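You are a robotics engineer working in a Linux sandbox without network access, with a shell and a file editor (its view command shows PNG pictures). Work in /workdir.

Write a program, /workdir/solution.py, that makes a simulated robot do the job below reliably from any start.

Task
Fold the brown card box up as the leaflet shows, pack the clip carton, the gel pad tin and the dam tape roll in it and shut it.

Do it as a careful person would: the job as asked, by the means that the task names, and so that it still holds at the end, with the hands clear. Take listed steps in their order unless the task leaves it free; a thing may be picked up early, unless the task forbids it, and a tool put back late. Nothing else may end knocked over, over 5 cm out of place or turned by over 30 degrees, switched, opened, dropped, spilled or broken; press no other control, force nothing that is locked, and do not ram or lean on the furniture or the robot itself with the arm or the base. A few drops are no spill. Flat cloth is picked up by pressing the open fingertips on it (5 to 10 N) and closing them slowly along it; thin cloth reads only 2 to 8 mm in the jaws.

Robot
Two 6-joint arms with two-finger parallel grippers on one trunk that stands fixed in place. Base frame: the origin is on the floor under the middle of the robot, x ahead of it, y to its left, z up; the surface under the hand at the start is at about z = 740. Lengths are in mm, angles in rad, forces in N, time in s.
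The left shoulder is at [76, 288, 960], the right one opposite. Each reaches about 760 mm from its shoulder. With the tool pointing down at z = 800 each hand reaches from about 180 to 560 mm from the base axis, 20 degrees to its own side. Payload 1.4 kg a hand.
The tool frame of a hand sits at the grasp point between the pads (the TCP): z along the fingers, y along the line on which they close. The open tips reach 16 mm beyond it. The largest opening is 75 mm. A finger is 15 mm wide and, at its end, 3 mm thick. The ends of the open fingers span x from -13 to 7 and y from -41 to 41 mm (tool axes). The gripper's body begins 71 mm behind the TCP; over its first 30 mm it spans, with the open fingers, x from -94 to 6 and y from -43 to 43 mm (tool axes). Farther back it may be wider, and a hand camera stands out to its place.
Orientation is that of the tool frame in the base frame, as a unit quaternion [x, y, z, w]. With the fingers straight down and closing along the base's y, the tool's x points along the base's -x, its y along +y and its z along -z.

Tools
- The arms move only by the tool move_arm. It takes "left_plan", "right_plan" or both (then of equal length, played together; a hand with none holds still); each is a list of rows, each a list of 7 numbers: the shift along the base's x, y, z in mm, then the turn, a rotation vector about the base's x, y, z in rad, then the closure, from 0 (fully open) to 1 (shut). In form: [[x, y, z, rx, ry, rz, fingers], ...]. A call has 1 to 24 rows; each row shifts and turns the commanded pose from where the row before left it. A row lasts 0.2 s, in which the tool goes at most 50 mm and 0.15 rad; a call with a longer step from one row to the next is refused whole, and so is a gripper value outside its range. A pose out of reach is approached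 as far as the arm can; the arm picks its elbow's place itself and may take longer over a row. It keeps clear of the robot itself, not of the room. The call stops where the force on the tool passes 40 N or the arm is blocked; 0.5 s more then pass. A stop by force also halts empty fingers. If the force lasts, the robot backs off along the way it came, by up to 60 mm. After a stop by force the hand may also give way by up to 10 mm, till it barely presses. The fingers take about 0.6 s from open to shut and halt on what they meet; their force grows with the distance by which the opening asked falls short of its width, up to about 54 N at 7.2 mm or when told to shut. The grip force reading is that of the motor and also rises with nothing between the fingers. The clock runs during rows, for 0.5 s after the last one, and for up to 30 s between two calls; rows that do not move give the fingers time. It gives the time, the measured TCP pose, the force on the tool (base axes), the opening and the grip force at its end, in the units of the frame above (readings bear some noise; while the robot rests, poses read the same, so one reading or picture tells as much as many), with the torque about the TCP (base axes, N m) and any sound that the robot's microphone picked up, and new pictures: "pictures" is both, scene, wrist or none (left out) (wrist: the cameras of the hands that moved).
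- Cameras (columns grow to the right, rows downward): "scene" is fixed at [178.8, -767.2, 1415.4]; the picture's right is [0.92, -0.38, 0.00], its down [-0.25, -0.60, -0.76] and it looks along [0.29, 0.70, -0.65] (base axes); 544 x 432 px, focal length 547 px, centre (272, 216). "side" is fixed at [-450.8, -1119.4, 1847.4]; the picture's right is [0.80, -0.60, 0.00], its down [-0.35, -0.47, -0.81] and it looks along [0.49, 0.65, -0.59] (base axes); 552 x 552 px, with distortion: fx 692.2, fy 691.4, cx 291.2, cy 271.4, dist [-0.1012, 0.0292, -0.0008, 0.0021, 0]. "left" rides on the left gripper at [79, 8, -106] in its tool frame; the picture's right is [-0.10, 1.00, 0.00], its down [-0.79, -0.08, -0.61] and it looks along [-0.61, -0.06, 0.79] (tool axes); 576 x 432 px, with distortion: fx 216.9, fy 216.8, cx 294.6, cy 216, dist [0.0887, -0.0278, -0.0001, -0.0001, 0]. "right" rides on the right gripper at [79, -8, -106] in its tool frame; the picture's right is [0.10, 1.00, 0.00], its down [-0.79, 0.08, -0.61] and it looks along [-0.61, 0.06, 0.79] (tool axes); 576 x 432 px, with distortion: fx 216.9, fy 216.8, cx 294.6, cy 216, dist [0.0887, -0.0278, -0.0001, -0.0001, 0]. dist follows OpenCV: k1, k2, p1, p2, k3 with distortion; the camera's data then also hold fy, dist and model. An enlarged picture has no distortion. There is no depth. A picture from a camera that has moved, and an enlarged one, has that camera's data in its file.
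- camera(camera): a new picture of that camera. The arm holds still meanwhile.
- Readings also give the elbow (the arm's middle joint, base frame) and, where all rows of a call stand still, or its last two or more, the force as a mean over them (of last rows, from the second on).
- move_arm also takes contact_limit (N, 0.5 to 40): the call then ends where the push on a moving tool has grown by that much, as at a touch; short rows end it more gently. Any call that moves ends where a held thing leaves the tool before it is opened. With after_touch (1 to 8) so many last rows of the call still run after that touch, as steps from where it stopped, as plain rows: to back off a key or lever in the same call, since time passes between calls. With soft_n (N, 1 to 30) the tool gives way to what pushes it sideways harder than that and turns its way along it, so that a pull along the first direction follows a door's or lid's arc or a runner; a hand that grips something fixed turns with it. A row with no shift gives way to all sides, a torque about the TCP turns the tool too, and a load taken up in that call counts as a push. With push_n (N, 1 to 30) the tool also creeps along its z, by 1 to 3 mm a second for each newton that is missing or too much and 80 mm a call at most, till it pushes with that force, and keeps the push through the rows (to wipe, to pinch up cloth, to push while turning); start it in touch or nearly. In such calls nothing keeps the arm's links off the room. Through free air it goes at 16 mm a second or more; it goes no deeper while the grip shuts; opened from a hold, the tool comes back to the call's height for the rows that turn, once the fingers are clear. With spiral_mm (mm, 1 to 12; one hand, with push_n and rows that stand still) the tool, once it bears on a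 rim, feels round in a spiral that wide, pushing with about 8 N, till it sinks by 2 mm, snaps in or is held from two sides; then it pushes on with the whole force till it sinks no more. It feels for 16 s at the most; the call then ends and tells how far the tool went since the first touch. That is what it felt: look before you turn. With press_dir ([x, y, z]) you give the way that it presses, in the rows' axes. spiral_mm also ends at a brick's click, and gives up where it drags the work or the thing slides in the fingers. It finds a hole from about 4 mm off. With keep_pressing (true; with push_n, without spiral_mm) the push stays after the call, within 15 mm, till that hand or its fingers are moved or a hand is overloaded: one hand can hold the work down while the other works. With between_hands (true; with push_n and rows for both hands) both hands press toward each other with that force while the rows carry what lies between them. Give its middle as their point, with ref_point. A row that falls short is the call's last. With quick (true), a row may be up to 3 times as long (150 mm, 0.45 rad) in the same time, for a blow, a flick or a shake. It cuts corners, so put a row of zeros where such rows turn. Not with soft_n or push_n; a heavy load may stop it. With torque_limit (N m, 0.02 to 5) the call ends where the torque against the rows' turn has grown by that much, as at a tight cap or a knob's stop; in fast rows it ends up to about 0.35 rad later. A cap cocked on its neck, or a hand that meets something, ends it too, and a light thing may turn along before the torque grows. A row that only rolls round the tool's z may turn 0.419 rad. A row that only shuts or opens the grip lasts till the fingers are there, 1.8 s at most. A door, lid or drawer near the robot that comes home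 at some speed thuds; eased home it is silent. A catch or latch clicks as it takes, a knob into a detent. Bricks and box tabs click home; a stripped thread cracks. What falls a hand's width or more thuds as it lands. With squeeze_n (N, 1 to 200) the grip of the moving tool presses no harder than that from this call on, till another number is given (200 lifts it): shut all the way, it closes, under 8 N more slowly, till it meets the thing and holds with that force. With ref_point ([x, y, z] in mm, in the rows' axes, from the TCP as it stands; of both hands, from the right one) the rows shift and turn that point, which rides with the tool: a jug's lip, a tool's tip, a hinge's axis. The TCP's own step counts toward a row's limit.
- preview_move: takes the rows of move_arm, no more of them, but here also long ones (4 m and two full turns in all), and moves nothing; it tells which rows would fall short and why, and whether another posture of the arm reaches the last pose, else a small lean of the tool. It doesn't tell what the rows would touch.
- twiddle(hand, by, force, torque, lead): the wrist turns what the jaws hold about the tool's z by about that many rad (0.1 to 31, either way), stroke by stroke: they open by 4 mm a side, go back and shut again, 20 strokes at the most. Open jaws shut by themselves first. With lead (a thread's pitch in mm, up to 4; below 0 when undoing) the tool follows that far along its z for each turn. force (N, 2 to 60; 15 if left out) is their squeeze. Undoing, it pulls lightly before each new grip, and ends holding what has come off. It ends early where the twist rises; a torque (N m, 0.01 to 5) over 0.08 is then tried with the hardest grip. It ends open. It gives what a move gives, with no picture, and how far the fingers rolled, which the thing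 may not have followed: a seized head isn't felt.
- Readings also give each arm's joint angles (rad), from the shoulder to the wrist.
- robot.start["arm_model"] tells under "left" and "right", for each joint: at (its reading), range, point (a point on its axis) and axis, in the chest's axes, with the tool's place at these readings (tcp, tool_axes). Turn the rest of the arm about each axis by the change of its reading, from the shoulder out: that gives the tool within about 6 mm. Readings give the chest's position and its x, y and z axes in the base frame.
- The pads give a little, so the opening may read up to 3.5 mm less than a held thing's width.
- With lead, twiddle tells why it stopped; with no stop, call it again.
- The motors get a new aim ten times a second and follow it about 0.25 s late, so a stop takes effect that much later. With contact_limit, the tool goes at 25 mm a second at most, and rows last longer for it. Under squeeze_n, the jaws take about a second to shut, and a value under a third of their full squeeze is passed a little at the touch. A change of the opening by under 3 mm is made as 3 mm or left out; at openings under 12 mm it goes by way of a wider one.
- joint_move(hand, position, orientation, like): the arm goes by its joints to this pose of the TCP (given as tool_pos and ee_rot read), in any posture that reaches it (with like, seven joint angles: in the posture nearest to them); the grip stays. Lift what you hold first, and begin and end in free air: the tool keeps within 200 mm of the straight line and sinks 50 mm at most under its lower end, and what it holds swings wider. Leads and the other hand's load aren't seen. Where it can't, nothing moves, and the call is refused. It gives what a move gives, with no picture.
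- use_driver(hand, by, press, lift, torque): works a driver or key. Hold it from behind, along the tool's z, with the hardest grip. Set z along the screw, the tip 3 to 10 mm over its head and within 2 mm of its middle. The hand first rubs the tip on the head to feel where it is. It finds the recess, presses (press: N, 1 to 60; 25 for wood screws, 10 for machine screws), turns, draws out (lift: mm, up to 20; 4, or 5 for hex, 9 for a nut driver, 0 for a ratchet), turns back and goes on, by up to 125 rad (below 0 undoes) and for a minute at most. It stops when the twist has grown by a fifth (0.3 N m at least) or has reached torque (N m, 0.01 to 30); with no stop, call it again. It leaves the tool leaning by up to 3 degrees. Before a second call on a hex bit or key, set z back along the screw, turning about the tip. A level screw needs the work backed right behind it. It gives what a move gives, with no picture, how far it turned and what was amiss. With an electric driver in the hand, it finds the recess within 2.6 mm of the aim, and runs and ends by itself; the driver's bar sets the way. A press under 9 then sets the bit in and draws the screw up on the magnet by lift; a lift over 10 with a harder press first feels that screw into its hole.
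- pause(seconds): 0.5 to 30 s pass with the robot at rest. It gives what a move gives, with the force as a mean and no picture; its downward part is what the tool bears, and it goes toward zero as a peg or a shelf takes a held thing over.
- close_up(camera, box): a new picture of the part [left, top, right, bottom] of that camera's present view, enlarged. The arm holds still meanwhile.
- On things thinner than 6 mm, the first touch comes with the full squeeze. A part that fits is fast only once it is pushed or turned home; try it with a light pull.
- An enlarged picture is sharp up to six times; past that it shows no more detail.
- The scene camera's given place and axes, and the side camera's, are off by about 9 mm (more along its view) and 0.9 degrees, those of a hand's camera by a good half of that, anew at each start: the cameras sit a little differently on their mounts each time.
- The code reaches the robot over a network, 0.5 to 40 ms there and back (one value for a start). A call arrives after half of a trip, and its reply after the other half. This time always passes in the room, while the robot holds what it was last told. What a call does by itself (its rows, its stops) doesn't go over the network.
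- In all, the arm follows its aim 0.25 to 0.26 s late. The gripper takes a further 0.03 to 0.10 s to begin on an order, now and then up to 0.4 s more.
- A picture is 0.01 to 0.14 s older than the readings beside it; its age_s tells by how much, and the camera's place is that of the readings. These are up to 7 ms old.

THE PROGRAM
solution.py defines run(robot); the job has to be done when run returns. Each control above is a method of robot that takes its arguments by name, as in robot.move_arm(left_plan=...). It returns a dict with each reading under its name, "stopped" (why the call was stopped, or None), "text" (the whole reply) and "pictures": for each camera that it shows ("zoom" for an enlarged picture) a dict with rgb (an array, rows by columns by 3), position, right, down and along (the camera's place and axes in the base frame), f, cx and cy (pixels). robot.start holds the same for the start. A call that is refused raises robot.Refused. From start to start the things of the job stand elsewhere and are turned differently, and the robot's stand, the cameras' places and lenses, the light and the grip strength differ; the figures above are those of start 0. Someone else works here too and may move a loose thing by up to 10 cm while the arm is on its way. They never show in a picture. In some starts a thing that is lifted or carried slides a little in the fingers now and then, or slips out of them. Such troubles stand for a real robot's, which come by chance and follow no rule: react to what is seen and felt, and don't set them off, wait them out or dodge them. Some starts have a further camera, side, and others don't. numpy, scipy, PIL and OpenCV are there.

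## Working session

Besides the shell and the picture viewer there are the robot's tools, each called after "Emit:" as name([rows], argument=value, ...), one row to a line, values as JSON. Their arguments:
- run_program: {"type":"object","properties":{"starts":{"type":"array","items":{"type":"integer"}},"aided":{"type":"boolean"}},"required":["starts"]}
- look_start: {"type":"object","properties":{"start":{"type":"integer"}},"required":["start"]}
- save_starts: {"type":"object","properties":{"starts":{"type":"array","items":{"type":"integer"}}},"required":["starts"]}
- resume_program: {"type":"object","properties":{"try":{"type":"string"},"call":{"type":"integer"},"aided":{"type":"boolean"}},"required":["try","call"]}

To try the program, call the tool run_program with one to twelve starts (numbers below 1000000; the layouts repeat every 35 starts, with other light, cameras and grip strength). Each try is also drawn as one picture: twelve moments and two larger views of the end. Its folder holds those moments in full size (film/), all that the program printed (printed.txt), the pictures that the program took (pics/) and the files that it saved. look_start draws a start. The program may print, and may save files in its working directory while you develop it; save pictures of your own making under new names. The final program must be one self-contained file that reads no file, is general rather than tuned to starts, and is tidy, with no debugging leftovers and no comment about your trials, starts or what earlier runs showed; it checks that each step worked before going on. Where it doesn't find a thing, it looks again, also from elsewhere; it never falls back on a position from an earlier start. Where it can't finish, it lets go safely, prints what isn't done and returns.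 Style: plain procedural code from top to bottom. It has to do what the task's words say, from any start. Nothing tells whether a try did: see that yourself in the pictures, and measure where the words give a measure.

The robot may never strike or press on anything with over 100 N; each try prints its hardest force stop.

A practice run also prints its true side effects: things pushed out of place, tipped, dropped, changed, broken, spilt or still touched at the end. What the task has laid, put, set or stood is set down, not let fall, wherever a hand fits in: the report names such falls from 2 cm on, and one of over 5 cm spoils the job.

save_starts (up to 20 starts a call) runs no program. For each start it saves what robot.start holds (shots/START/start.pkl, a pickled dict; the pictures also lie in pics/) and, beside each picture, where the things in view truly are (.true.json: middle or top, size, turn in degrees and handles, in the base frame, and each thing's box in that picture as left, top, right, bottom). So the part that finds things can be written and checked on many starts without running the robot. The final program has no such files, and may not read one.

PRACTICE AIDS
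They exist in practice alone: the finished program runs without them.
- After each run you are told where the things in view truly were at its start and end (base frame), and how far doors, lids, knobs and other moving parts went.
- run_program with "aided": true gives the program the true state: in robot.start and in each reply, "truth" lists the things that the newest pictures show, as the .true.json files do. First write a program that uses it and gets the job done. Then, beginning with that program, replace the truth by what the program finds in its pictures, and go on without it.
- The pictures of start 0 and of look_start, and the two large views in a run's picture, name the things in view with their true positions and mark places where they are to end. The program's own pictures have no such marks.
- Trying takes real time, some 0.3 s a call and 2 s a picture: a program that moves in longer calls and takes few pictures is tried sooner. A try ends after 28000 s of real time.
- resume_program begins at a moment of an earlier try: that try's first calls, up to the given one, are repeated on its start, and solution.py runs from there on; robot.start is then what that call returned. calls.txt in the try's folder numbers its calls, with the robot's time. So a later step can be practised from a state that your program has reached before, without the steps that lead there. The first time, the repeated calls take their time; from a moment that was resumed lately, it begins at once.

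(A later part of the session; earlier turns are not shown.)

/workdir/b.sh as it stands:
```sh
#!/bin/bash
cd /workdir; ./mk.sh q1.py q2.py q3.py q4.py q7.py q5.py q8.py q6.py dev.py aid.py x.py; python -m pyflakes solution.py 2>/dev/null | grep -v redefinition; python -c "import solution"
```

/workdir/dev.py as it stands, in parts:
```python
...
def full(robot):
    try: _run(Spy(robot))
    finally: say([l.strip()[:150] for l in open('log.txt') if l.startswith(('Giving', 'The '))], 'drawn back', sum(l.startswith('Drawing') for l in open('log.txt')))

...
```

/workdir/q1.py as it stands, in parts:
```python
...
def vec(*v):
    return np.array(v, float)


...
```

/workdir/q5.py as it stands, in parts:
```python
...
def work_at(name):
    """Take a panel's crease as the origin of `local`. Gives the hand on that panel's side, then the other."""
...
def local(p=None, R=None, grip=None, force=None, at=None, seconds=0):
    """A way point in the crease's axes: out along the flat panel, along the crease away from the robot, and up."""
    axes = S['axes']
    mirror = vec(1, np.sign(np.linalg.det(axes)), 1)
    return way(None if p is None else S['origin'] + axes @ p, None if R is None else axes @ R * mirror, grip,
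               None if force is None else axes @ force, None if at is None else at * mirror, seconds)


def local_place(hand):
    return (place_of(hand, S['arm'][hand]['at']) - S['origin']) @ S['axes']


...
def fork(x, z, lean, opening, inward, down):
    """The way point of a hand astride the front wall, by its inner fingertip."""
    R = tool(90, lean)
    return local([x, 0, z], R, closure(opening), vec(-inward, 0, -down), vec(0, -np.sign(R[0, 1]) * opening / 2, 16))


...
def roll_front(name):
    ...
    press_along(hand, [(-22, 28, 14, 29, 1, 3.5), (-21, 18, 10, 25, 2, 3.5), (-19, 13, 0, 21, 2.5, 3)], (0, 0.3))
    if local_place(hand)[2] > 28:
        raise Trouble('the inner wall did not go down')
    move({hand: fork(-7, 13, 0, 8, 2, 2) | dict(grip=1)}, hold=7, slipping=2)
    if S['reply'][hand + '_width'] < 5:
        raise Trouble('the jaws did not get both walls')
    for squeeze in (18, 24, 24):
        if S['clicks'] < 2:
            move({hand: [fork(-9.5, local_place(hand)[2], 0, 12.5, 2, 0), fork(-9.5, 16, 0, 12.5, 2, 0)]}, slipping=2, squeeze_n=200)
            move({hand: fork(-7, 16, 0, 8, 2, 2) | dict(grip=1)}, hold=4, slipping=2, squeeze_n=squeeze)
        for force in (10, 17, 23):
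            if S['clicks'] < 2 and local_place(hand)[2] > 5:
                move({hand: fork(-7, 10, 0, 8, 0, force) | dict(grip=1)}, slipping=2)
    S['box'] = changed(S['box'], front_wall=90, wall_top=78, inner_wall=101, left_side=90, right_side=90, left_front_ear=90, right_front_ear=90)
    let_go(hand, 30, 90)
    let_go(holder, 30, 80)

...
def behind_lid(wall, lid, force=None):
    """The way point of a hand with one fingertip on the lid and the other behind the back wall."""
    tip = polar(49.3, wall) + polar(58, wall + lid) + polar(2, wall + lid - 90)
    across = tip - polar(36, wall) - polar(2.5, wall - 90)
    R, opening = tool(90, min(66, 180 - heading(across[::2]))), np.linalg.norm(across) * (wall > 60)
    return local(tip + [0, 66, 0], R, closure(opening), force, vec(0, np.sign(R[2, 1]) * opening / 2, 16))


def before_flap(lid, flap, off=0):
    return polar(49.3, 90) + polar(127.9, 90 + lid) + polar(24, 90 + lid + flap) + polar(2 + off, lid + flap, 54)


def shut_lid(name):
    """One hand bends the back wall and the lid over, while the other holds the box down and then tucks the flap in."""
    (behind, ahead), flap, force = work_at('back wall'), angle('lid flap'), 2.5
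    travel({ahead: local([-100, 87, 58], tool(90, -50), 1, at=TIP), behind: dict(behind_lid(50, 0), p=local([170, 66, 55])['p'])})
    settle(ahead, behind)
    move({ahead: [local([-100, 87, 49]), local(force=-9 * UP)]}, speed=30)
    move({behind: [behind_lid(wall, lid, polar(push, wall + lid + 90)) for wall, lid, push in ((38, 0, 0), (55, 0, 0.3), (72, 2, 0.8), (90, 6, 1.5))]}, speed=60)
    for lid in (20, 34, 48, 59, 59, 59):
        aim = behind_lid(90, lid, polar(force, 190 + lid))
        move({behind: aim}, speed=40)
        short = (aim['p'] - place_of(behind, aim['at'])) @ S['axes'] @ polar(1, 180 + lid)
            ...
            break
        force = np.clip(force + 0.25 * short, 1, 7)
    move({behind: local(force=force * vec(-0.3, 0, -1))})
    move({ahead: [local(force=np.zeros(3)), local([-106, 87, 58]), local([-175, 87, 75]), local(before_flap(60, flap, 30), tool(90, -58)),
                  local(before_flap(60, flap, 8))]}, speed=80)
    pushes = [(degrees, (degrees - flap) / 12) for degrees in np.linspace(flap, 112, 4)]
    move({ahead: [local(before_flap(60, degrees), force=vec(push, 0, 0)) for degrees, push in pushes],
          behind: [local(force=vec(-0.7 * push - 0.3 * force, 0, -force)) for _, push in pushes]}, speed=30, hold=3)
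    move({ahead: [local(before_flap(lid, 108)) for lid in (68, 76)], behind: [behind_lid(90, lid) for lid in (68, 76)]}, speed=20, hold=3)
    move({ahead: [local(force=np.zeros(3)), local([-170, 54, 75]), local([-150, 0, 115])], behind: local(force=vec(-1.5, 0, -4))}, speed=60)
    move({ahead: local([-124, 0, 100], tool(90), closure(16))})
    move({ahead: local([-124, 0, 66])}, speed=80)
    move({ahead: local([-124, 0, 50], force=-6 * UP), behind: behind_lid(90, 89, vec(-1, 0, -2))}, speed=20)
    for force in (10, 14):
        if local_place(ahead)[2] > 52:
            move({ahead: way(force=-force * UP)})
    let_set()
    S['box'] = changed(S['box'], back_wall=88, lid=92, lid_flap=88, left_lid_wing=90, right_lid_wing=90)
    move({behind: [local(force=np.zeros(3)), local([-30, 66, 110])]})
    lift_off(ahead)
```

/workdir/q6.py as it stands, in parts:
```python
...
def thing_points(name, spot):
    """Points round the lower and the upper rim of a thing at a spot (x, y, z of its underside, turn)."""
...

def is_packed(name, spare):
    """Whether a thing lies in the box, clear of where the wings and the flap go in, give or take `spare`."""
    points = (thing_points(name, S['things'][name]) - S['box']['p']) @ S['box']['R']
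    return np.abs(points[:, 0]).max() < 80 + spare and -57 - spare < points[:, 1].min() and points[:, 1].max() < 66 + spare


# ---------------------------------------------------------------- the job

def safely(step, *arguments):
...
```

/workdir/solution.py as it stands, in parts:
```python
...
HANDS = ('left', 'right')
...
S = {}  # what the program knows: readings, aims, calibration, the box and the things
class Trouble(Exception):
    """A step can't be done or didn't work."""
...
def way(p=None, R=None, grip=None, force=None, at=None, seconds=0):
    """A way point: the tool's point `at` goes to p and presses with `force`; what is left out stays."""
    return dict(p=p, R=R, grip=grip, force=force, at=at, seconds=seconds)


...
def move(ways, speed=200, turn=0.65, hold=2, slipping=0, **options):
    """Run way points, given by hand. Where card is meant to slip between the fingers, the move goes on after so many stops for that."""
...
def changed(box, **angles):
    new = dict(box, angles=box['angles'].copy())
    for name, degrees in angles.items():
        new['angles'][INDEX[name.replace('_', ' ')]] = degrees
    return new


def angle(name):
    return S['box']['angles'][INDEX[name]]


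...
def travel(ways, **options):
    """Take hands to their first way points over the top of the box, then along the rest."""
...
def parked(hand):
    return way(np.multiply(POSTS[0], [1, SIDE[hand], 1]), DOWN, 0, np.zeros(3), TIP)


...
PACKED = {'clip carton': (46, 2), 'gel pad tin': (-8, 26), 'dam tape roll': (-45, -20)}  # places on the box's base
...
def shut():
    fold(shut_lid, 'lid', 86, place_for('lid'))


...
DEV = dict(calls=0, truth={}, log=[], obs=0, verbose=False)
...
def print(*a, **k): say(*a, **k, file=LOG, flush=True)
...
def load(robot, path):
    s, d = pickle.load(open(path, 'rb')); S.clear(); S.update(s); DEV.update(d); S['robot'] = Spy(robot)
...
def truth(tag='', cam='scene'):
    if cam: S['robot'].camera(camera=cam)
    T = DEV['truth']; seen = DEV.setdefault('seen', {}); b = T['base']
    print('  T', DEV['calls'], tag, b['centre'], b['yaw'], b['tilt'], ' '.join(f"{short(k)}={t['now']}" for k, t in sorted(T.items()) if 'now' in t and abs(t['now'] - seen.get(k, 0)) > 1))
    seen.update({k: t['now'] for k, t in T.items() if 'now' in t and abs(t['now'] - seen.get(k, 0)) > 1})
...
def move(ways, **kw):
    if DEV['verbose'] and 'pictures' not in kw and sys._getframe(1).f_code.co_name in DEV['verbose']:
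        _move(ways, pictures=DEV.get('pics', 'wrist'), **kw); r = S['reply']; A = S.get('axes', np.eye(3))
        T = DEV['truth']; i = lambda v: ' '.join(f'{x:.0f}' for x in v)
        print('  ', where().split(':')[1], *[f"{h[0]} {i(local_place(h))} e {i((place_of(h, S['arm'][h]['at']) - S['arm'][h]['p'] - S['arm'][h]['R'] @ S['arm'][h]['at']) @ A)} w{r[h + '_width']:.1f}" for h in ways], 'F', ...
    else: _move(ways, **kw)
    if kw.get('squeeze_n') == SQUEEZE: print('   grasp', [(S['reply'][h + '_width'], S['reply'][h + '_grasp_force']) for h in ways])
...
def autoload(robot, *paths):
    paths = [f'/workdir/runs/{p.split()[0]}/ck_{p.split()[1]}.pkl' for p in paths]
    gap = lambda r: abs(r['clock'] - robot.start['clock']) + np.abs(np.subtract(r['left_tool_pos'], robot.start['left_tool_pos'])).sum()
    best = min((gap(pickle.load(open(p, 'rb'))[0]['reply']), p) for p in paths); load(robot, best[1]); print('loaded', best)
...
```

```bash
cd /workdir && python - <<'E'
s=open('q5.py').read()
old=s[s.index("    move({ahead: [local(before_flap(lid, 108)) for lid in (68, 76)]"):s.index("    move({ahead: [local(force=np.zeros(3)), local([-170, 54, 75])")]
new='''    for aim in (68, 76, 82, 87, 92, None):
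        lid = np.degrees(np.arccos(np.clip((local_place(behind)[2] - 49.3) / 54, 0, 1)))
        if lid > 76:
            break
        if aim is None:
            raise Trouble('the flap does not go into the box')
        move({ahead: local(before_flap(min(lid + 7, 76), 108)), behind: behind_lid(90, aim)}, speed=20, hold=3)
'''
s=s.replace(old,new)
old=s[s.index("    move({behind: [local(force=np.zeros(3)), local([-30, 66, 110])]})"):]
new='''    move({ahead: [local(force=np.zeros(3)), local([-150, 0, 130])], behind: [local(force=np.zeros(3)), local([10, 66, 90])]})
'''
s=s.replace(old,new)
s=s.replace('''            move({hand: [fork(-9.5, local_place(hand)[2], 0, 12.5, 2, 0), fork''','''            move({hand: way(force=np.zeros(3))}, slipping=2)
            move({hand: [fork(-9.5, local_place(hand)[2], 0, 12.5, 2, 0), fork''')
s=s.replace("(behind, ahead), flap, force = work_at('back wall'), angle('lid flap'), 2.5","(behind, ahead), flap, force = work_at('back wall'), max(angle('lid flap'), 60), 2.5")
open('q5.py','w').write(s)
E
python - <<'E'
import glob,pickle,numpy as np,sys
sys.path.insert(0,'/workdir')
import solution as M
for d in sorted(glob.glob('/workdir/runs/08[56]_start*')):
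    cks=sorted(glob.glob(d+'/ck_[0-9]*.pkl'),key=lambda f:int(f.split('_')[-1][:-4]))
    for f in cks:
        s,D=pickle.load(open(f,'rb'))
        if D['step'].startswith('shut'):
            b=s['box']; print(d[-11:],[(((s['things'][n][:3]-b['p'])@b['R'])[:2]-M.PACKED[n]).round(0) for n in M.SIZES]); break
E
cat > x.py <<'E'
def run(robot):
    autoload(robot,'086_start72 390','086_start72 428'); DEV['verbose']=['shut_lid']
    if angle('lid')>20: S['box']=changed(S['box'],back_wall=50,lid=53,lid_flap=35)
    shut(); truth(); travel({h: parked(h) for h in HANDS})
E
./b.sh
```

```text
085_start10 [array([0., 2.]), array([-2., -0.]), array([0., 1.])]
085_start11 [array([-10.,  -2.]), array([-2., -2.]), array([-2.,  4.])]
085_start13 [array([-2., -1.]), array([-2., -0.]), array([-6., -1.])]
085_start40 [array([-4.,  2.]), array([-5., -1.]), array([-2., -0.])]
085_start41 [array([ 1., -0.]), array([-2., -3.]), array([-1.,  0.])]
085_start42 [array([-3.,  1.]), array([-4., -0.]), array([-2., -1.])]
/085_start9 [array([ 0., -5.]), array([ 1., -4.]), array([-1.,  3.])]
086_start15 [array([ 1., -2.]), array([-0., -1.]), array([4., 3.])]
086_start16 [array([ 1., -3.]), array([ 2., -4.]), array([-4., -3.])]
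086_start17 [array([-1., -0.]), array([-0., -5.]), array([-3., -0.])]
086_start18 [array([1., 2.]), array([1., 2.]), array([-2.,  5.])]
086_start19 [array([ 2., -2.]), array([ 1., -1.]), array([-4.,  2.])]
086_start20 [array([-2., -3.]), array([ 4., -1.]), array([-0., -2.])]
086_start21 [array([-1.,  3.]), array([-3.,  0.]), array([-1.,  4.])]
086_start22 [array([-0.,  2.]), array([-0.,  1.]), array([-3.,  0.])]
086_start49 [array([-2., -1.]), array([-3., -7.]), array([-8.,  2.])]
086_start72 [array([ 3., -1.]), array([-0., -4.]), array([-4.,  2.])]
```

Emit:
resume_program(try="086_start72", call=390, aided=true)

```text
start 72: the program ran to its end; ended at 1117 s after 27 calls; force stops 0; side effects: none; picture: runs/087_start72/film.png
truly, at the start (base frame, mm): brown card box middle [410.0, 40.0, 741.0], turned -60.0 degrees; clip carton middle [284.0, -246.0, 750.0], turned -103.0 degrees; brown card box inside top [412.0, 41.0, 743.0], turned -60.0 degrees; gel pad tin middle [396.0, -265.0, 749.0], turned -176.0 degrees; dam tape roll middle [381.0, 395.0, 749.0], turned 132.0 degrees; brown card box left side middle [354.0, 136.0, 741.0], turned to -0.0 degrees (shut 90.0, open 0.0); brown card box left back ear middle [435.0, 183.0, 741.0], turned to 0.0 degrees (shut 90.0, open 0.0); brown card box left front ear middle [272.0, 89.0, 741.0], turned to -0.0 degrees (shut 90.0, open 0.0); brown card box back wall middle [491.0, 87.0, 741.0], turned to -0.0 degrees (shut 90.0, open 0.0); brown card box inner wall middle [281.0, -35.0, 741.0], turned to 0.0 degrees (shut 90.0, open 0.0); brown card box left lid wing middle [520.0, 220.0, 741.0], turned to 0.0 degrees (shut 90.0, open 0.0); brown card box wall top middle [305.0, -21.0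, 741.0], turned to -0.0 degrees (shut 90.0, open 0.0); brown card box front wall middle [329.0, -7.0, 741.0], turned to -0.0 degrees (shut 90.0, open 0.0); brown card box right front ear middle [383.0, -104.0, 741.0], turned to -0.0 degrees (shut 90.0, open 0.0); brown card box lid middle [568.0, 131.0, 741.0], turned to -0.0 degrees (shut 90.0, open 0.0); brown card box right side middle [466.0, -56.0, 741.0], turned to -0.0 degrees (shut 90.0, open 0.0)
truly, at the end (base frame, mm): brown card box middle [391.0, -29.0, 741.0], turned -2.0 degrees; clip carton middle [439.0, -30.0, 753.0], turned -93.0 degrees; brown card box inside top [391.0, -27.0, 743.0], turned -2.0 degrees; gel pad tin middle [383.0, -6.0, 752.0], turned 154.0 degrees; dam tape roll middle [340.0, -46.0, 752.0], turned 130.0 degrees; brown card box left front ear middle [331.0, -93.0, 766.0], turned to 89.6 degrees (shut 90.0, open 0.0); brown card box wall top middle [388.0, -95.0, 791.0], turned to 90.4 degrees (shut 90.0, open 0.0); brown card box front wall middle [388.0, -98.0, 766.0], turned to 89.4 degrees (shut 90.0, open 0.0); brown card box inner wall middle [389.0, -91.0, 766.0], turned to 88.8 degrees (shut 90.0, open 0.0); brown card box lid flap middle [389.0, -87.0, 768.0], turned to 86.1 degrees (shut 90.0, open 0.0); brown card box right front ear middle [446.0, -97.0, 766.0], turned to 89.6 degrees (shut 90.0, open 0.0); brown card box left back ear middle [334.0, 39.0, 766.0], turned to 89.4 degrees (shut 90.0, open 0.0); brown card box left side middle [304.0, -26.0, 766.0], turned to 89.9 degrees (shut 90.0, open 0.0); brown card box left lid wing middle [309.0, -21.0, 771.0], turned to 89.3 degrees (shut 90.0, open 0.0); brown card box back wall middle [394.0, 41.0, 766.0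], turned to 87.5 degrees (shut 90.0, open 0.0); brown card box lid middle [391.0, -22.0, 789.0], turned to 93.6 degrees (shut 90.0, open 0.0)
truly, parts that move: brown card box left side turns from 90 (shut) to 0 (open) degrees: -0 at the start, -0 to 138.8 on the way, 89.9 at the end; brown card box left back ear turns from 90 (shut) to 0 (open) degrees: 0 at the start, -8.8 to 153.2 on the way, 89.4 at the end; brown card box left front ear turns from 90 (shut) to 0 (open) degrees: -0 at the start, -8.8 to 154 on the way, 89.6 at the end; brown card box back wall turns from 90 (shut) to 0 (open) degrees: -0 at the start, -1.1 to 90.5 on the way, 87.5 at the end; brown card box inner wall turns from 90 (shut) to 0 (open) degrees: 0 at the start, 0 to 108.7 on the way, 88.8 at the end; brown card box left lid wing turns from 90 (shut) to 0 (open) degrees: 0 at the start, 0 to 151 on the way, 89.3 at the end; brown card box wall top turns from 90 (shut) to 0 (open) degrees: -0 at the start, -0.4 to 94.3 on the way, 90.4 at the end; brown card box front wall turns from 90 (shut) to 0 (open) degrees: -0 at the start, -1.4 to 90.7 on the way, 89.4 at the end
```

Emit:
resume_program(try="086_start72", call=428, aided=true)

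```text
start 72: the program crashed; ended at 1386 s after 102 calls; force stops 0; side effects: none; picture: runs/088_start72/film.png
truly, at the start (base frame, mm): brown card box middle [410.0, 40.0, 741.0], turned -60.0 degrees; clip carton middle [284.0, -246.0, 750.0], turned -103.0 degrees; brown card box inside top [412.0, 41.0, 743.0], turned -60.0 degrees; gel pad tin middle [396.0, -265.0, 749.0], turned -176.0 degrees; dam tape roll middle [381.0, 395.0, 749.0], turned 132.0 degrees; brown card box left side middle [354.0, 136.0, 741.0], turned to -0.0 degrees (shut 90.0, open 0.0); brown card box left back ear middle [435.0, 183.0, 741.0], turned to 0.0 degrees (shut 90.0, open 0.0); brown card box left front ear middle [272.0, 89.0, 741.0], turned to -0.0 degrees (shut 90.0, open 0.0); brown card box back wall middle [491.0, 87.0, 741.0], turned to -0.0 degrees (shut 90.0, open 0.0); brown card box inner wall middle [281.0, -35.0, 741.0], turned to 0.0 degrees (shut 90.0, open 0.0); brown card box left lid wing middle [520.0, 220.0, 741.0], turned to 0.0 degrees (shut 90.0, open 0.0); brown card box wall top middle [305.0, -21.0, 741.0], turned to -0.0 degrees (shut 90.0, open 0.0); brown card box front wall middle [329.0, -7.0, 741.0], turned to -0.0 degrees (shut 90.0, open 0.0); brown card box right front ear middle [383.0, -104.0, 741.0], turned to -0.0 degrees (shut 90.0, open 0.0); brown card box lid middle [568.0, 131.0, 741.0], turned to -0.0 degrees (shut 90.0, open 0.0); brown card box right side middle [466.0, -56.0, 741.0], turned to -0.0 degrees (shut 90.0, open 0.0)
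truly, at the end (base frame, mm): brown card box middle [370.0, -22.0, 741.0], turned -1.0 degrees; clip carton middle [420.0, -19.0, 753.0], turned -92.0 degrees; brown card box inside top [371.0, -20.0, 743.0], turned -1.0 degrees; gel pad tin middle [363.0, 2.0, 752.0], turned 155.0 degrees; dam tape roll middle [320.0, -41.0, 752.0], turned 131.0 degrees; brown card box lid middle [372.0, 58.0, 841.0], turned to 55.5 degrees (shut 90.0, open 0.0); brown card box left lid wing middle [289.0, 41.0, 839.0], turned to 88.1 degrees (shut 90.0, open 0.0); brown card box lid flap middle [371.0, 26.0, 918.0], turned to 22.8 degrees (shut 90.0, open 0.0); brown card box back wall middle [372.0, 62.0, 761.0], turned to 52.1 degrees (shut 90.0, open 0.0); brown card box left back ear middle [313.0, 46.0, 766.0], turned to 89.1 degrees (shut 90.0, open 0.0); brown card box right lid wing middle [454.0, 38.0, 839.0], turned to 88.0 degrees (shut 90.0, open 0.0); brown card box wall top middle [369.0, -88.0, 791.0], turned to 89.2 degrees (shut 90.0, open 0.0); brown card box right back ear middle [431.0, 43.0, 766.0], turned to 88.5 degrees (shut 90.0, open 0.0); brown card box front wall middle [369.0, -91.0, 766.0], turned to 89.4 degrees (shut 90.0, open 0.0); brown card box left front ear middle [312.0, -86.0, 766.0], turned to 89.6 degrees (shut 90.0, open 0.0); brown card box inner wall middle [369.0, -84.0, 766.0], turned to 90.0 degrees (shut 90.0, open 0.0)
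truly, parts that move: brown card box left side turns from 90 (shut) to 0 (open) degrees: -0 at the start, -0 to 90 on the way, 89.7 at the end; brown card box left back ear turns from 90 (shut) to 0 (open) degrees: 0 at the start, 0 to 90.1 on the way, 89.1 at the end; brown card box left front ear turns from 90 (shut) to 0 (open) degrees: -0 at the start, -0 to 89.6 on the way, 89.6 at the end; brown card box back wall turns from 90 (shut) to 0 (open) degrees: -0 at the start, -0 to 90.5 on the way, 52.1 at the end; brown card box inner wall turns from 90 (shut) to 0 (open) degrees: 0 at the start, 0 to 90.2 on the way, 90 at the end; brown card box left lid wing turns from 90 (shut) to 0 (open) degrees: 0 at the start, 0 to 89.4 on the way, 88.1 at the end; brown card box wall top turns from 90 (shut) to 0 (open) degrees: -0 at the start, -0 to 90.4 on the way, 89.2 at the end; brown card box front wall turns from 90 (shut) to 0 (open) degrees: -0 at the start, -0 to 90 on the way, 89.4 at the end
Traceback (most recent call last):
  File "solution.py", line 1935, in run
    shut(); truth(); travel({h: parked(h) for h in HANDS})
    ~~~~^^
  File "solution.py", line 1791, in shut
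    fold(shut_lid, 'lid', 86, place_for('lid'))
    ~~~~^^^^^^^^^^^^^^^^^^^^^^^^^^^^^^^^^^^^^^^
  File "solution.py", line 1723, in fold
    raise Trouble(f'the {name} is not folded')
<run_path>.Trouble: the lid is not folded
```

```bash
cd /workdir && cut -c1-170 runs/087_start72/log.txt | tail -14; cut -c1-170 runs/088_start72/log.txt | head -44; grep seen runs/088_start72/log.txt
```

```text
   1405 l -44 64 76 e 5 -2 -5 w68.2 F -1 0 -3 | lid=58
   1410 l -44 64 76 e 5 -2 -5 w68.2 F -1 -0 -3 | 
   1411 r -136 55 104 e -0 1 -3 w0.0 F 0 0 0 | 
   1414 r -115 55 90 e 1 1 1 w0.0 l -44 64 76 e 4 -2 -5 w68.0 F 4 -0 0 | lf=113
   1422 r -120 54 73 e 3 0 -1 w0.0 l -48 64 69 e 5 -2 -3 w68.0 F 4 -0 0 | lid=66 lf=117
   1422 r -122 52 54 e 2 -2 -5 w0.0 l -53 64 63 e 3 -2 -2 w64.9 F 4 -0 0 | lid=75
   1422 r -123 52 51 e 2 -2 -5 w0.0 l -56 67 61 e 1 1 2 w64.9 F 4 -0 0 | 393 -30 741 -3 0 lf=124
   1423 r -148 0 112 e 2 0 -3 w0.0 l -54 66 53 e 3 0 -6 w65.0 F 0 0 0 | bw=88 lid=89 lf=90
   1424 r -122 -2 97 e 2 -2 -3 w16.0 F 0 0 0 | 
   1425 r -122 -0 63 e 2 -0 -3 w16.0 F 0 0 0 | rbe=90
   1426 r -124 -3 48 e -0 -3 -2 w16.0 l -55 66 49 e 3 0 -3 w62.0 F 0 0 -6 | lid=93 lf=86
   1432 r -150 -1 131 e -0 -1 1 w16.0 l 12 66 88 e 2 -0 -2 w62.0 F 0 0 0 | 391 -29 741 -2 0 
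  seen #41 0.83 388 -28 -1.9 bw=87 lid=92 lf=88 | err 0.8 0.7 0.5 
  T 416  [391.0, -29.0, 741.0] -2.0 0 lbe=89.4
loaded (np.float64(0.39999999999997726), '/workdir/runs/086_start72/ck_428.pkl')
> 428 shut_lid lid t 1141
   1401 r -101 87 49 e -1 0 -0 w0.0 F 0 0 -9 | 381 -35 741 -1 0 bw=50 lid=53 lf=34 rbe=88
   1402 l -3 62 107 e 1 -4 -1 w71.4 F -1 -0 -0 | bw=59 lid=56
   1405 l -16 63 99 e 2 -3 -6 w71.4 F -2 0 -1 | bw=69 lid=54
   1405 l -27 66 93 e 3 -0 -6 w71.4 F -2 0 -2 | bw=76 lid=57
   1405 l -39 65 84 e 3 -1 -5 w68.5 F -1 -0 -2 | bw=82 lid=62
   1405 l -45 64 76 e 4 -2 -5 w68.5 F -1 -0 -2 | bw=84 lid=68
   1405 l -45 64 76 e 4 -2 -5 w68.5 F -0 0 -1 | 
   1405 l -45 65 76 e 4 -1 -5 w68.4 F -0 -0 -1 | 
   1410 l -45 64 76 e 4 -2 -5 w68.5 F -0 -0 -1 | 
   1411 r -138 55 108 e -2 1 -2 w0.0 F 0 0 0 | 
   1414 r -111 56 93 e 5 2 4 w0.0 l -46 64 75 e 3 -2 -6 w68.6 F 4 0 0 | 380 -31 742 -1 0 lid=75
   1422 r -116 55 79 e 6 1 6 w0.0 l -51 64 68 e 2 -2 -5 w68.6 F 4 0 0 | bw=86 lid=81
   1422 r -119 55 61 e 5 1 5 w0.0 l -52 63 60 e 3 -3 -5 w65.8 F 4 0 0 | lid=88
   1423 r -149 -1 113 e 1 -1 -2 w0.0 l -52 62 55 e 4 -4 -10 w65.8 F 0 0 0 | lf=31
   1424 r -122 -3 98 e 2 -3 -2 w16.0 F 0 0 0 | 
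   1425 r -123 -2 63 e 1 -2 -3 w16.0 F 0 0 0 | 
   1426 r -123 -1 52 e 1 -1 2 w16.0 l -54 64 52 e 4 -2 -1 w62.6 F 0 0 -6 | bw=88 lid=91 lf=2
   1432 r -150 2 132 e 0 2 2 w16.0 l 14 66 89 e 4 0 -1 w62.6 F 0 0 0 | bw=58 lid=56 lf=23
  seen #43 0.76 376 -31 -1.0 bw=52 lid=54 lf=26 | err 1.0 0.8 0.0 
> 454 shut_lid lid t 1201
   1401 r -102 86 48 e -2 -1 -1 w0.0 F 0 0 -9 | 379 -33 741 -1 0 bw=52
   1402 l -4 61 106 e 0 -5 -1 w71.0 F -1 -0 -0 | bw=58
   1405 l -16 63 99 e 2 -3 -5 w71.0 F -2 0 -1 | bw=67
   1405 l -27 65 93 e 4 -1 -6 w71.2 F -2 0 -2 | bw=74 lid=58
   1405 l -39 65 86 e 3 -1 -3 w71.2 F -1 -0 -2 | bw=81 lid=61
   1405 l -46 65 77 e 3 -1 -4 w68.3 F -1 0 -2 | bw=84 lid=68
   1405 l -45 64 77 e 4 -2 -4 w68.2 F -1 -0 -2 | 
   1405 l -45 64 77 e 4 -2 -4 w68.2 F -1 -0 -2 | 
   1410 l -45 64 77 e 4 -2 -4 w68.2 F -0 -0 -2 | 
   1411 r -137 53 106 e -1 -1 -4 w0.0 F 0 0 0 | lf=32
   1414 r -111 53 92 e 5 -1 2 w0.0 l -46 64 75 e 3 -2 -5 w68.3 F 4 -0 0 | 378 -28 741 -1 0 lid=76 lf=35
   1422 r -116 53 79 e 7 -1 6 w0.0 l -50 64 69 e 3 -2 -4 w68.3 F 4 -0 0 | bw=86 lid=81
   1422 r -120 52 61 e 5 -2 4 w0.0 l -53 64 60 e 3 -2 -5 w65.5 F 4 -0 0 | lid=88
   1423 r -149 -1 114 e 1 -1 -1 w0.0 l -52 63 55 e 4 -3 -11 w65.3 F 0 0 0 | lf=30
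   1424 r -122 -3 99 e 2 -3 -1 w16.0 F 0 0 0 | 
   1425 r -122 -2 64 e 2 -2 -2 w16.0 F 0 0 0 | 
   1426 r -123 -2 52 e 1 -2 2 w15.8 l -54 64 52 e 4 -2 -1 w62.3 F 0 0 -6 | bw=88 lid=90 lf=2
   1432 r -151 1 131 e -1 1 1 w16.0 l 14 66 90 e 4 -0 -0 w62.3 F 0 0 0 | 376 -29 741 -1 0 bw=58 lid=56 lf=23
  seen #44 0.79 373 -28 -1.1  | err 0.8 0.8 0.2 
> 480 shut_lid lid t 1263
   1401 r -101 89 48 e -1 2 -1 w0.0 F 0 0 -9 | bw=52
   1402 l -3 62 108 e 1 -4 0 w71.8 F -1 0 -0 | bw=58
  seen #43 0.76 376 -31 -1.0 bw=52 lid=54 lf=26 | err 1.0 0.8 0.0 
  seen #44 0.79 373 -28 -1.1  | err 0.8 0.8 0.2 
  seen #45 0.79 370 -25 -1.3  | err 0.9 0.7 0.2 
  seen #46 0.75 368 -20 -1.0  | err 1.0 1.0 0.1 
```

```bash
cd /workdir && python - <<'E'
s=open('q5.py').read()
s=s.replace("max(angle('lid flap'), 60), 2.5","angle('lid flap'), 2.5")
open('q5.py','w').write(s)
s=open('q6.py').read()
old=s[s.index("def is_packed"):s.index("# ---------------------------------------------------------------- the job")]
new='''def is_packed(name, spare):
    """Whether a thing lies near its place in the box, clear of where the wings and the flap go in, give or take `spare`."""
    x, y, _ = ((thing_points(name, S['things'][name]) - S['box']['p']) @ S['box']['R']).T
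    off = np.hypot(*(vec(x.mean(), y.mean()) - PACKED[name]))
    return off < 14 + 4 * spare and np.abs(x).max() < 80 + spare and -57 - spare < y.min() and y.max() < 66 + spare


'''
open('q6.py','w').write(s.replace(old,new))
E
cat > x.py <<'E'
def run(robot):
    DEV['verbose']=['press_along','roll_front','shut_lid']
    full(robot)
E
./b.sh
```

```text
(no output)
```

Emit:
run_program(starts=[70,71,73,74,75,76,77,78,79,80,82,84], aided=true)

```text
start 70: the program ran to its end; ended at 1208 s after 436 calls; force stops 0; side effects: none; picture: runs/089_start70/film.png
truly, at the start (base frame, mm): brown card box middle [493.0, -165.0, 741.0], turned -3.0 degrees; clip carton middle [290.0, 75.0, 750.0], turned 175.0 degrees; brown card box inside top [493.0, -164.0, 743.0], turned -3.0 degrees; gel pad tin middle [468.0, -421.0, 749.0], turned 92.0 degrees; dam tape roll middle [348.0, 253.0, 749.0], turned -4.0 degrees; brown card box left lid wing middle [403.0, 25.0, 741.0], turned to 0.0 degrees (shut 90.0, open 0.0); brown card box left front ear middle [377.0, -254.0, 741.0], turned to -0.0 degrees (shut 90.0, open 0.0); brown card box left side middle [382.0, -159.0, 741.0], turned to -0.0 degrees (shut 90.0, open 0.0); brown card box left back ear middle [387.0, -66.0, 741.0], turned to 0.0 degrees (shut 90.0, open 0.0); brown card box lid flap middle [507.0, 101.0, 741.0], turned to 0.0 degrees (shut 90.0, open 0.0); brown card box lid middle [503.0, 17.0, 741.0], turned to -0.0 degrees (shut 90.0, open 0.0); brown card box front wall middle [487.0, -259.0, 741.0], turned to -0.0 degrees (shut 90.0, open 0.0); brown card box wall top middle [486.0, -287.0, 741.0], turned to -0.0 degrees (shut 90.0, open 0.0); brown card box inner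 wall middle [484.0, -314.0, 741.0], turned to 0.0 degrees (shut 90.0, open 0.0); brown card box back wall middle [498.0, -72.0, 741.0], turned to -0.0 degrees (shut 90.0, open 0.0); brown card box right lid wing middle [603.0, 14.0, 741.0], turned to 0.0 degrees (shut 90.0, open 0.0)
truly, at the end (base frame, mm): brown card box middle [380.0, -29.0, 741.0], turned -1.0 degrees; clip carton middle [426.0, -27.0, 753.0], turned 88.0 degrees; brown card box inside top [380.0, -27.0, 743.0], turned -1.0 degrees; gel pad tin middle [371.0, -3.0, 752.0], turned 92.0 degrees; dam tape roll middle [333.0, -46.0, 752.0], turned -5.0 degrees; brown card box left front ear middle [321.0, -93.0, 766.0], turned to 89.6 degrees (shut 90.0, open 0.0); brown card box wall top middle [379.0, -95.0, 791.0], turned to 90.1 degrees (shut 90.0, open 0.0); brown card box front wall middle [379.0, -98.0, 766.0], turned to 89.4 degrees (shut 90.0, open 0.0); brown card box inner wall middle [379.0, -91.0, 766.0], turned to 89.0 degrees (shut 90.0, open 0.0); brown card box lid flap middle [379.0, -86.0, 769.0], turned to 86.5 degrees (shut 90.0, open 0.0); brown card box right front ear middle [436.0, -96.0, 766.0], turned to 89.6 degrees (shut 90.0, open 0.0); brown card box left back ear middle [322.0, 39.0, 766.0], turned to 89.4 degrees (shut 90.0, open 0.0); brown card box left side middle [293.0, -27.0, 766.0], turned to 89.3 degrees (shut 90.0, open 0.0); brown card box back wall middle [381.0, 42.0, 766.0], turned to 87.5 degrees (shut 90.0, open 0.0); brown card box left lid wing middle [298.0, -23.0, 771.0], turned to 88.9 degrees (shut 90.0, open 0.0); brown card box lid middle [380.0, -21.0, 790.0], turned to 93.2 degrees (shut 90.0, open 0.0)
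truly, parts that move: brown card box left lid wing turns from 90 (shut) to 0 (open) degrees: 0 at the start, 0 to 150.6 on the way, 88.9 at the end; brown card box left front ear turns from 90 (shut) to 0 (open) degrees: -0 at the start, -11.2 to 153.9 on the way, 89.6 at the end; brown card box left side turns from 90 (shut) to 0 (open) degrees: -0 at the start, -0 to 139.9 on the way, 89.3 at the end; brown card box left back ear turns from 90 (shut) to 0 (open) degrees: 0 at the start, -11.2 to 154.2 on the way, 89.4 at the end; brown card box lid flap turns from 90 (shut) to 0 (open) degrees: 0 at the start, -15.9 to 114.8 on the way, 86.5 at the end; brown card box lid turns from 90 (shut) to 0 (open) degrees: -0 at the start, -0.6 to 93.2 on the way, 93.2 at the end; brown card box front wall turns from 90 (shut) to 0 (open) degrees: -0 at the start, -1.1 to 91.2 on the way, 89.4 at the end; brown card box wall top turns from 90 (shut) to 0 (open) degrees: -0 at the start, -0.5 to 97.9 on the way, 90.1 at the end
['The box is folded, packed and shut.'] drawn back 0

start 71: the program ran to its end; ended at 1365 s after 501 calls; force stops 2, the hardest at 40 N; side effects: none; picture: runs/089_start71/film.png
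truly, at the start (base frame, mm): brown card box middle [490.0, -55.0, 741.0], turned 110.0 degrees; clip carton middle [336.0, -298.0, 750.0], turned 6.0 degrees; brown card box inside top [488.0, -56.0, 743.0], turned 110.0 degrees; gel pad tin middle [553.0, -365.0, 749.0], turned -60.0 degrees; dam tape roll middle [309.0, 32.0, 749.0], turned 104.0 degrees; brown card box left lid wing middle [349.0, -212.0, 741.0], turned to 0.0 degrees (shut 90.0, open 0.0); brown card box lid flap middle [239.0, -145.0, 741.0], turned to 0.0 degrees (shut 90.0, open 0.0); brown card box lid middle [318.0, -117.0, 741.0], turned to -0.0 degrees (shut 90.0, open 0.0); brown card box left back ear middle [440.0, -191.0, 741.0], turned to 0.0 degrees (shut 90.0, open 0.0); brown card box back wall middle [402.0, -87.0, 741.0], turned to -0.0 degrees (shut 90.0, open 0.0); brown card box right lid wing middle [281.0, -23.0, 741.0], turned to 0.0 degrees (shut 90.0, open 0.0); brown card box left side middle [527.0, -160.0, 741.0], turned to -0.0 degrees (shut 90.0, open 0.0); brown card box right back ear middle [365.0, 18.0, 741.0], turned to 0.0 degrees (shut 90.0, open 0.0); brown card box left front ear middle [617.0, -127.0, 741.0], turned to -0.0 degrees (shut 90.0, open 0.0); brown card box right side middle [452.0, 50.0, 741.0], turned to -0.0 degrees (shut 90.0, open 0.0); brown card box front wall middle [578.0, -23.0, 741.0], turned to -0.0 degrees (shut 90.0, open 0.0)
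truly, at the end (base frame, mm): brown card box middle [381.0, -35.0, 741.0], turned -1.0 degrees; clip carton middle [430.0, -37.0, 753.0], turned 89.0 degrees; brown card box inside top [381.0, -33.0, 743.0], turned -1.0 degrees; gel pad tin middle [370.0, -10.0, 752.0], turned -90.0 degrees; brown card box left front ear middle [323.0, -99.0, 766.0], turned to 89.6 degrees (shut 90.0, open 0.0); brown card box wall top middle [380.0, -101.0, 791.0], turned to 89.0 degrees (shut 90.0, open 0.0); brown card box front wall middle [380.0, -104.0, 766.0], turned to 89.4 degrees (shut 90.0, open 0.0); brown card box inner wall middle [380.0, -97.0, 766.0], turned to 90.1 degrees (shut 90.0, open 0.0); brown card box lid flap middle [380.0, -92.0, 764.0], turned to 84.5 degrees (shut 90.0, open 0.0); brown card box right front ear middle [437.0, -102.0, 766.0], turned to 89.6 degrees (shut 90.0, open 0.0); brown card box left back ear middle [324.0, 32.0, 766.0], turned to 89.6 degrees (shut 90.0, open 0.0); brown card box left side middle [295.0, -33.0, 766.0], turned to 90.7 degrees (shut 90.0, open 0.0); brown card box left lid wing middle [299.0, -28.0, 769.0], turned to 88.7 degrees (shut 90.0, open 0.0); brown card box back wall middle [383.0, 35.0, 766.0], turned to 87.6 degrees (shut 90.0, open 0.0); brown card box lid middle [382.0, -28.0, 787.0], turned to 95.2 degrees (shut 90.0, open 0.0); brown card box right side middle [468.0, -36.0, 766.0], turned to 89.8 degrees (shut 90.0, open 0.0)
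truly, parts that move: brown card box left lid wing turns from 90 (shut) to 0 (open) degrees: 0 at the start, 0 to 149.8 on the way, 88.7 at the end; brown card box lid flap turns from 90 (shut) to 0 (open) degrees: 0 at the start, -14.3 to 119.8 on the way, 84.5 at the end; brown card box lid turns from 90 (shut) to 0 (open) degrees: -0 at the start, -0.8 to 95.3 on the way, 95.2 at the end; brown card box left back ear turns from 90 (shut) to 0 (open) degrees: 0 at the start, -7.1 to 153.6 on the way, 89.6 at the end; brown card box back wall turns from 90 (shut) to 0 (open) degrees: -0 at the start, -0.6 to 90.5 on the way, 87.6 at the end; brown card box right lid wing turns from 90 (shut) to 0 (open) degrees: 0 at the start, -0.7 to 150.1 on the way, 88.7 at the end; brown card box left side turns from 90 (shut) to 0 (open) degrees: -0 at the start, -0 to 138 on the way, 90.7 at the end; brown card box right back ear turns from 90 (shut) to 0 (open) degrees: 0 at the start, -14.8 to 153.8 on the way, 89.5 at the end
['The box is folded, packed and shut.'] drawn back 4

start 73: the program ran to its end; ended at 1185 s after 420 calls; force stops 0; side effects: none; picture: runs/089_start73/film.png
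truly, at the start (base frame, mm): brown card box middle [315.0, 111.0, 741.0], turned -98.0 degrees; clip carton middle [367.0, -287.0, 750.0], turned -19.0 degrees; brown card box inside top [317.0, 111.0, 743.0], turned -98.0 degrees; gel pad tin middle [457.0, -134.0, 749.0], turned -148.0 degrees; dam tape roll middle [415.0, 521.0, 749.0], turned -67.0 degrees; brown card box left side middle [331.0, 221.0, 741.0], turned to 0.0 degrees (shut 90.0, open 0.0); brown card box left back ear middle [423.0, 208.0, 741.0], turned to 0.0 degrees (shut 90.0, open 0.0); brown card box left front ear middle [237.0, 234.0, 741.0], turned to -0.0 degrees (shut 90.0, open 0.0); brown card box right side middle [299.0, 1.0, 741.0], turned to 0.0 degrees (shut 90.0, open 0.0); brown card box right front ear middle [205.0, 14.0, 741.0], turned to -0.0 degrees (shut 90.0, open 0.0); brown card box back wall middle [408.0, 98.0, 741.0], turned to -0.0 degrees (shut 90.0, open 0.0); brown card box left lid wing middle [513.0, 184.0, 741.0], turned to 0.0 degrees (shut 90.0, open 0.0); brown card box right back ear middle [392.0, -12.0, 741.0], turned to 0.0 degrees (shut 90.0, open 0.0); brown card box front wall middle [222.0, 124.0, 741.0], turned to -0.0 degrees (shut 90.0, open 0.0); brown card box wall top middle [195.0, 128.0, 741.0], turned to -0.0 degrees (shut 90.0, open 0.0); brown card box lid middle [495.0, 85.0, 741.0], turned to -0.0 degrees (shut 90.0, open 0.0)
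truly, at the end (base frame, mm): brown card box middle [383.0, -31.0, 741.0], turned -1.0 degrees; clip carton middle [429.0, -32.0, 753.0], turned 89.0 degrees; brown card box inside top [383.0, -29.0, 743.0], turned -1.0 degrees; gel pad tin middle [372.0, -6.0, 752.0], turned 167.0 degrees; dam tape roll middle [336.0, -48.0, 752.0], turned -66.0 degrees; brown card box left front ear middle [324.0, -96.0, 766.0], turned to 89.6 degrees (shut 90.0, open 0.0); brown card box wall top middle [381.0, -97.0, 791.0], turned to 89.0 degrees (shut 90.0, open 0.0); brown card box front wall middle [381.0, -100.0, 766.0], turned to 89.4 degrees (shut 90.0, open 0.0); brown card box inner wall middle [381.0, -93.0, 766.0], turned to 90.2 degrees (shut 90.0, open 0.0); brown card box lid flap middle [381.0, -89.0, 770.0], turned to 86.7 degrees (shut 90.0, open 0.0); brown card box right front ear middle [439.0, -98.0, 766.0], turned to 89.6 degrees (shut 90.0, open 0.0); brown card box left back ear middle [325.0, 36.0, 766.0], turned to 89.5 degrees (shut 90.0, open 0.0); brown card box back wall middle [384.0, 39.0, 766.0], turned to 87.4 degrees (shut 90.0, open 0.0); brown card box left side middle [296.0, -29.0, 766.0], turned to 90.6 degrees (shut 90.0, open 0.0); brown card box left lid wing middle [300.0, -25.0, 772.0], turned to 88.2 degrees (shut 90.0, open 0.0); brown card box lid middle [383.0, -24.0, 790.0], turned to 92.9 degrees (shut 90.0, open 0.0)
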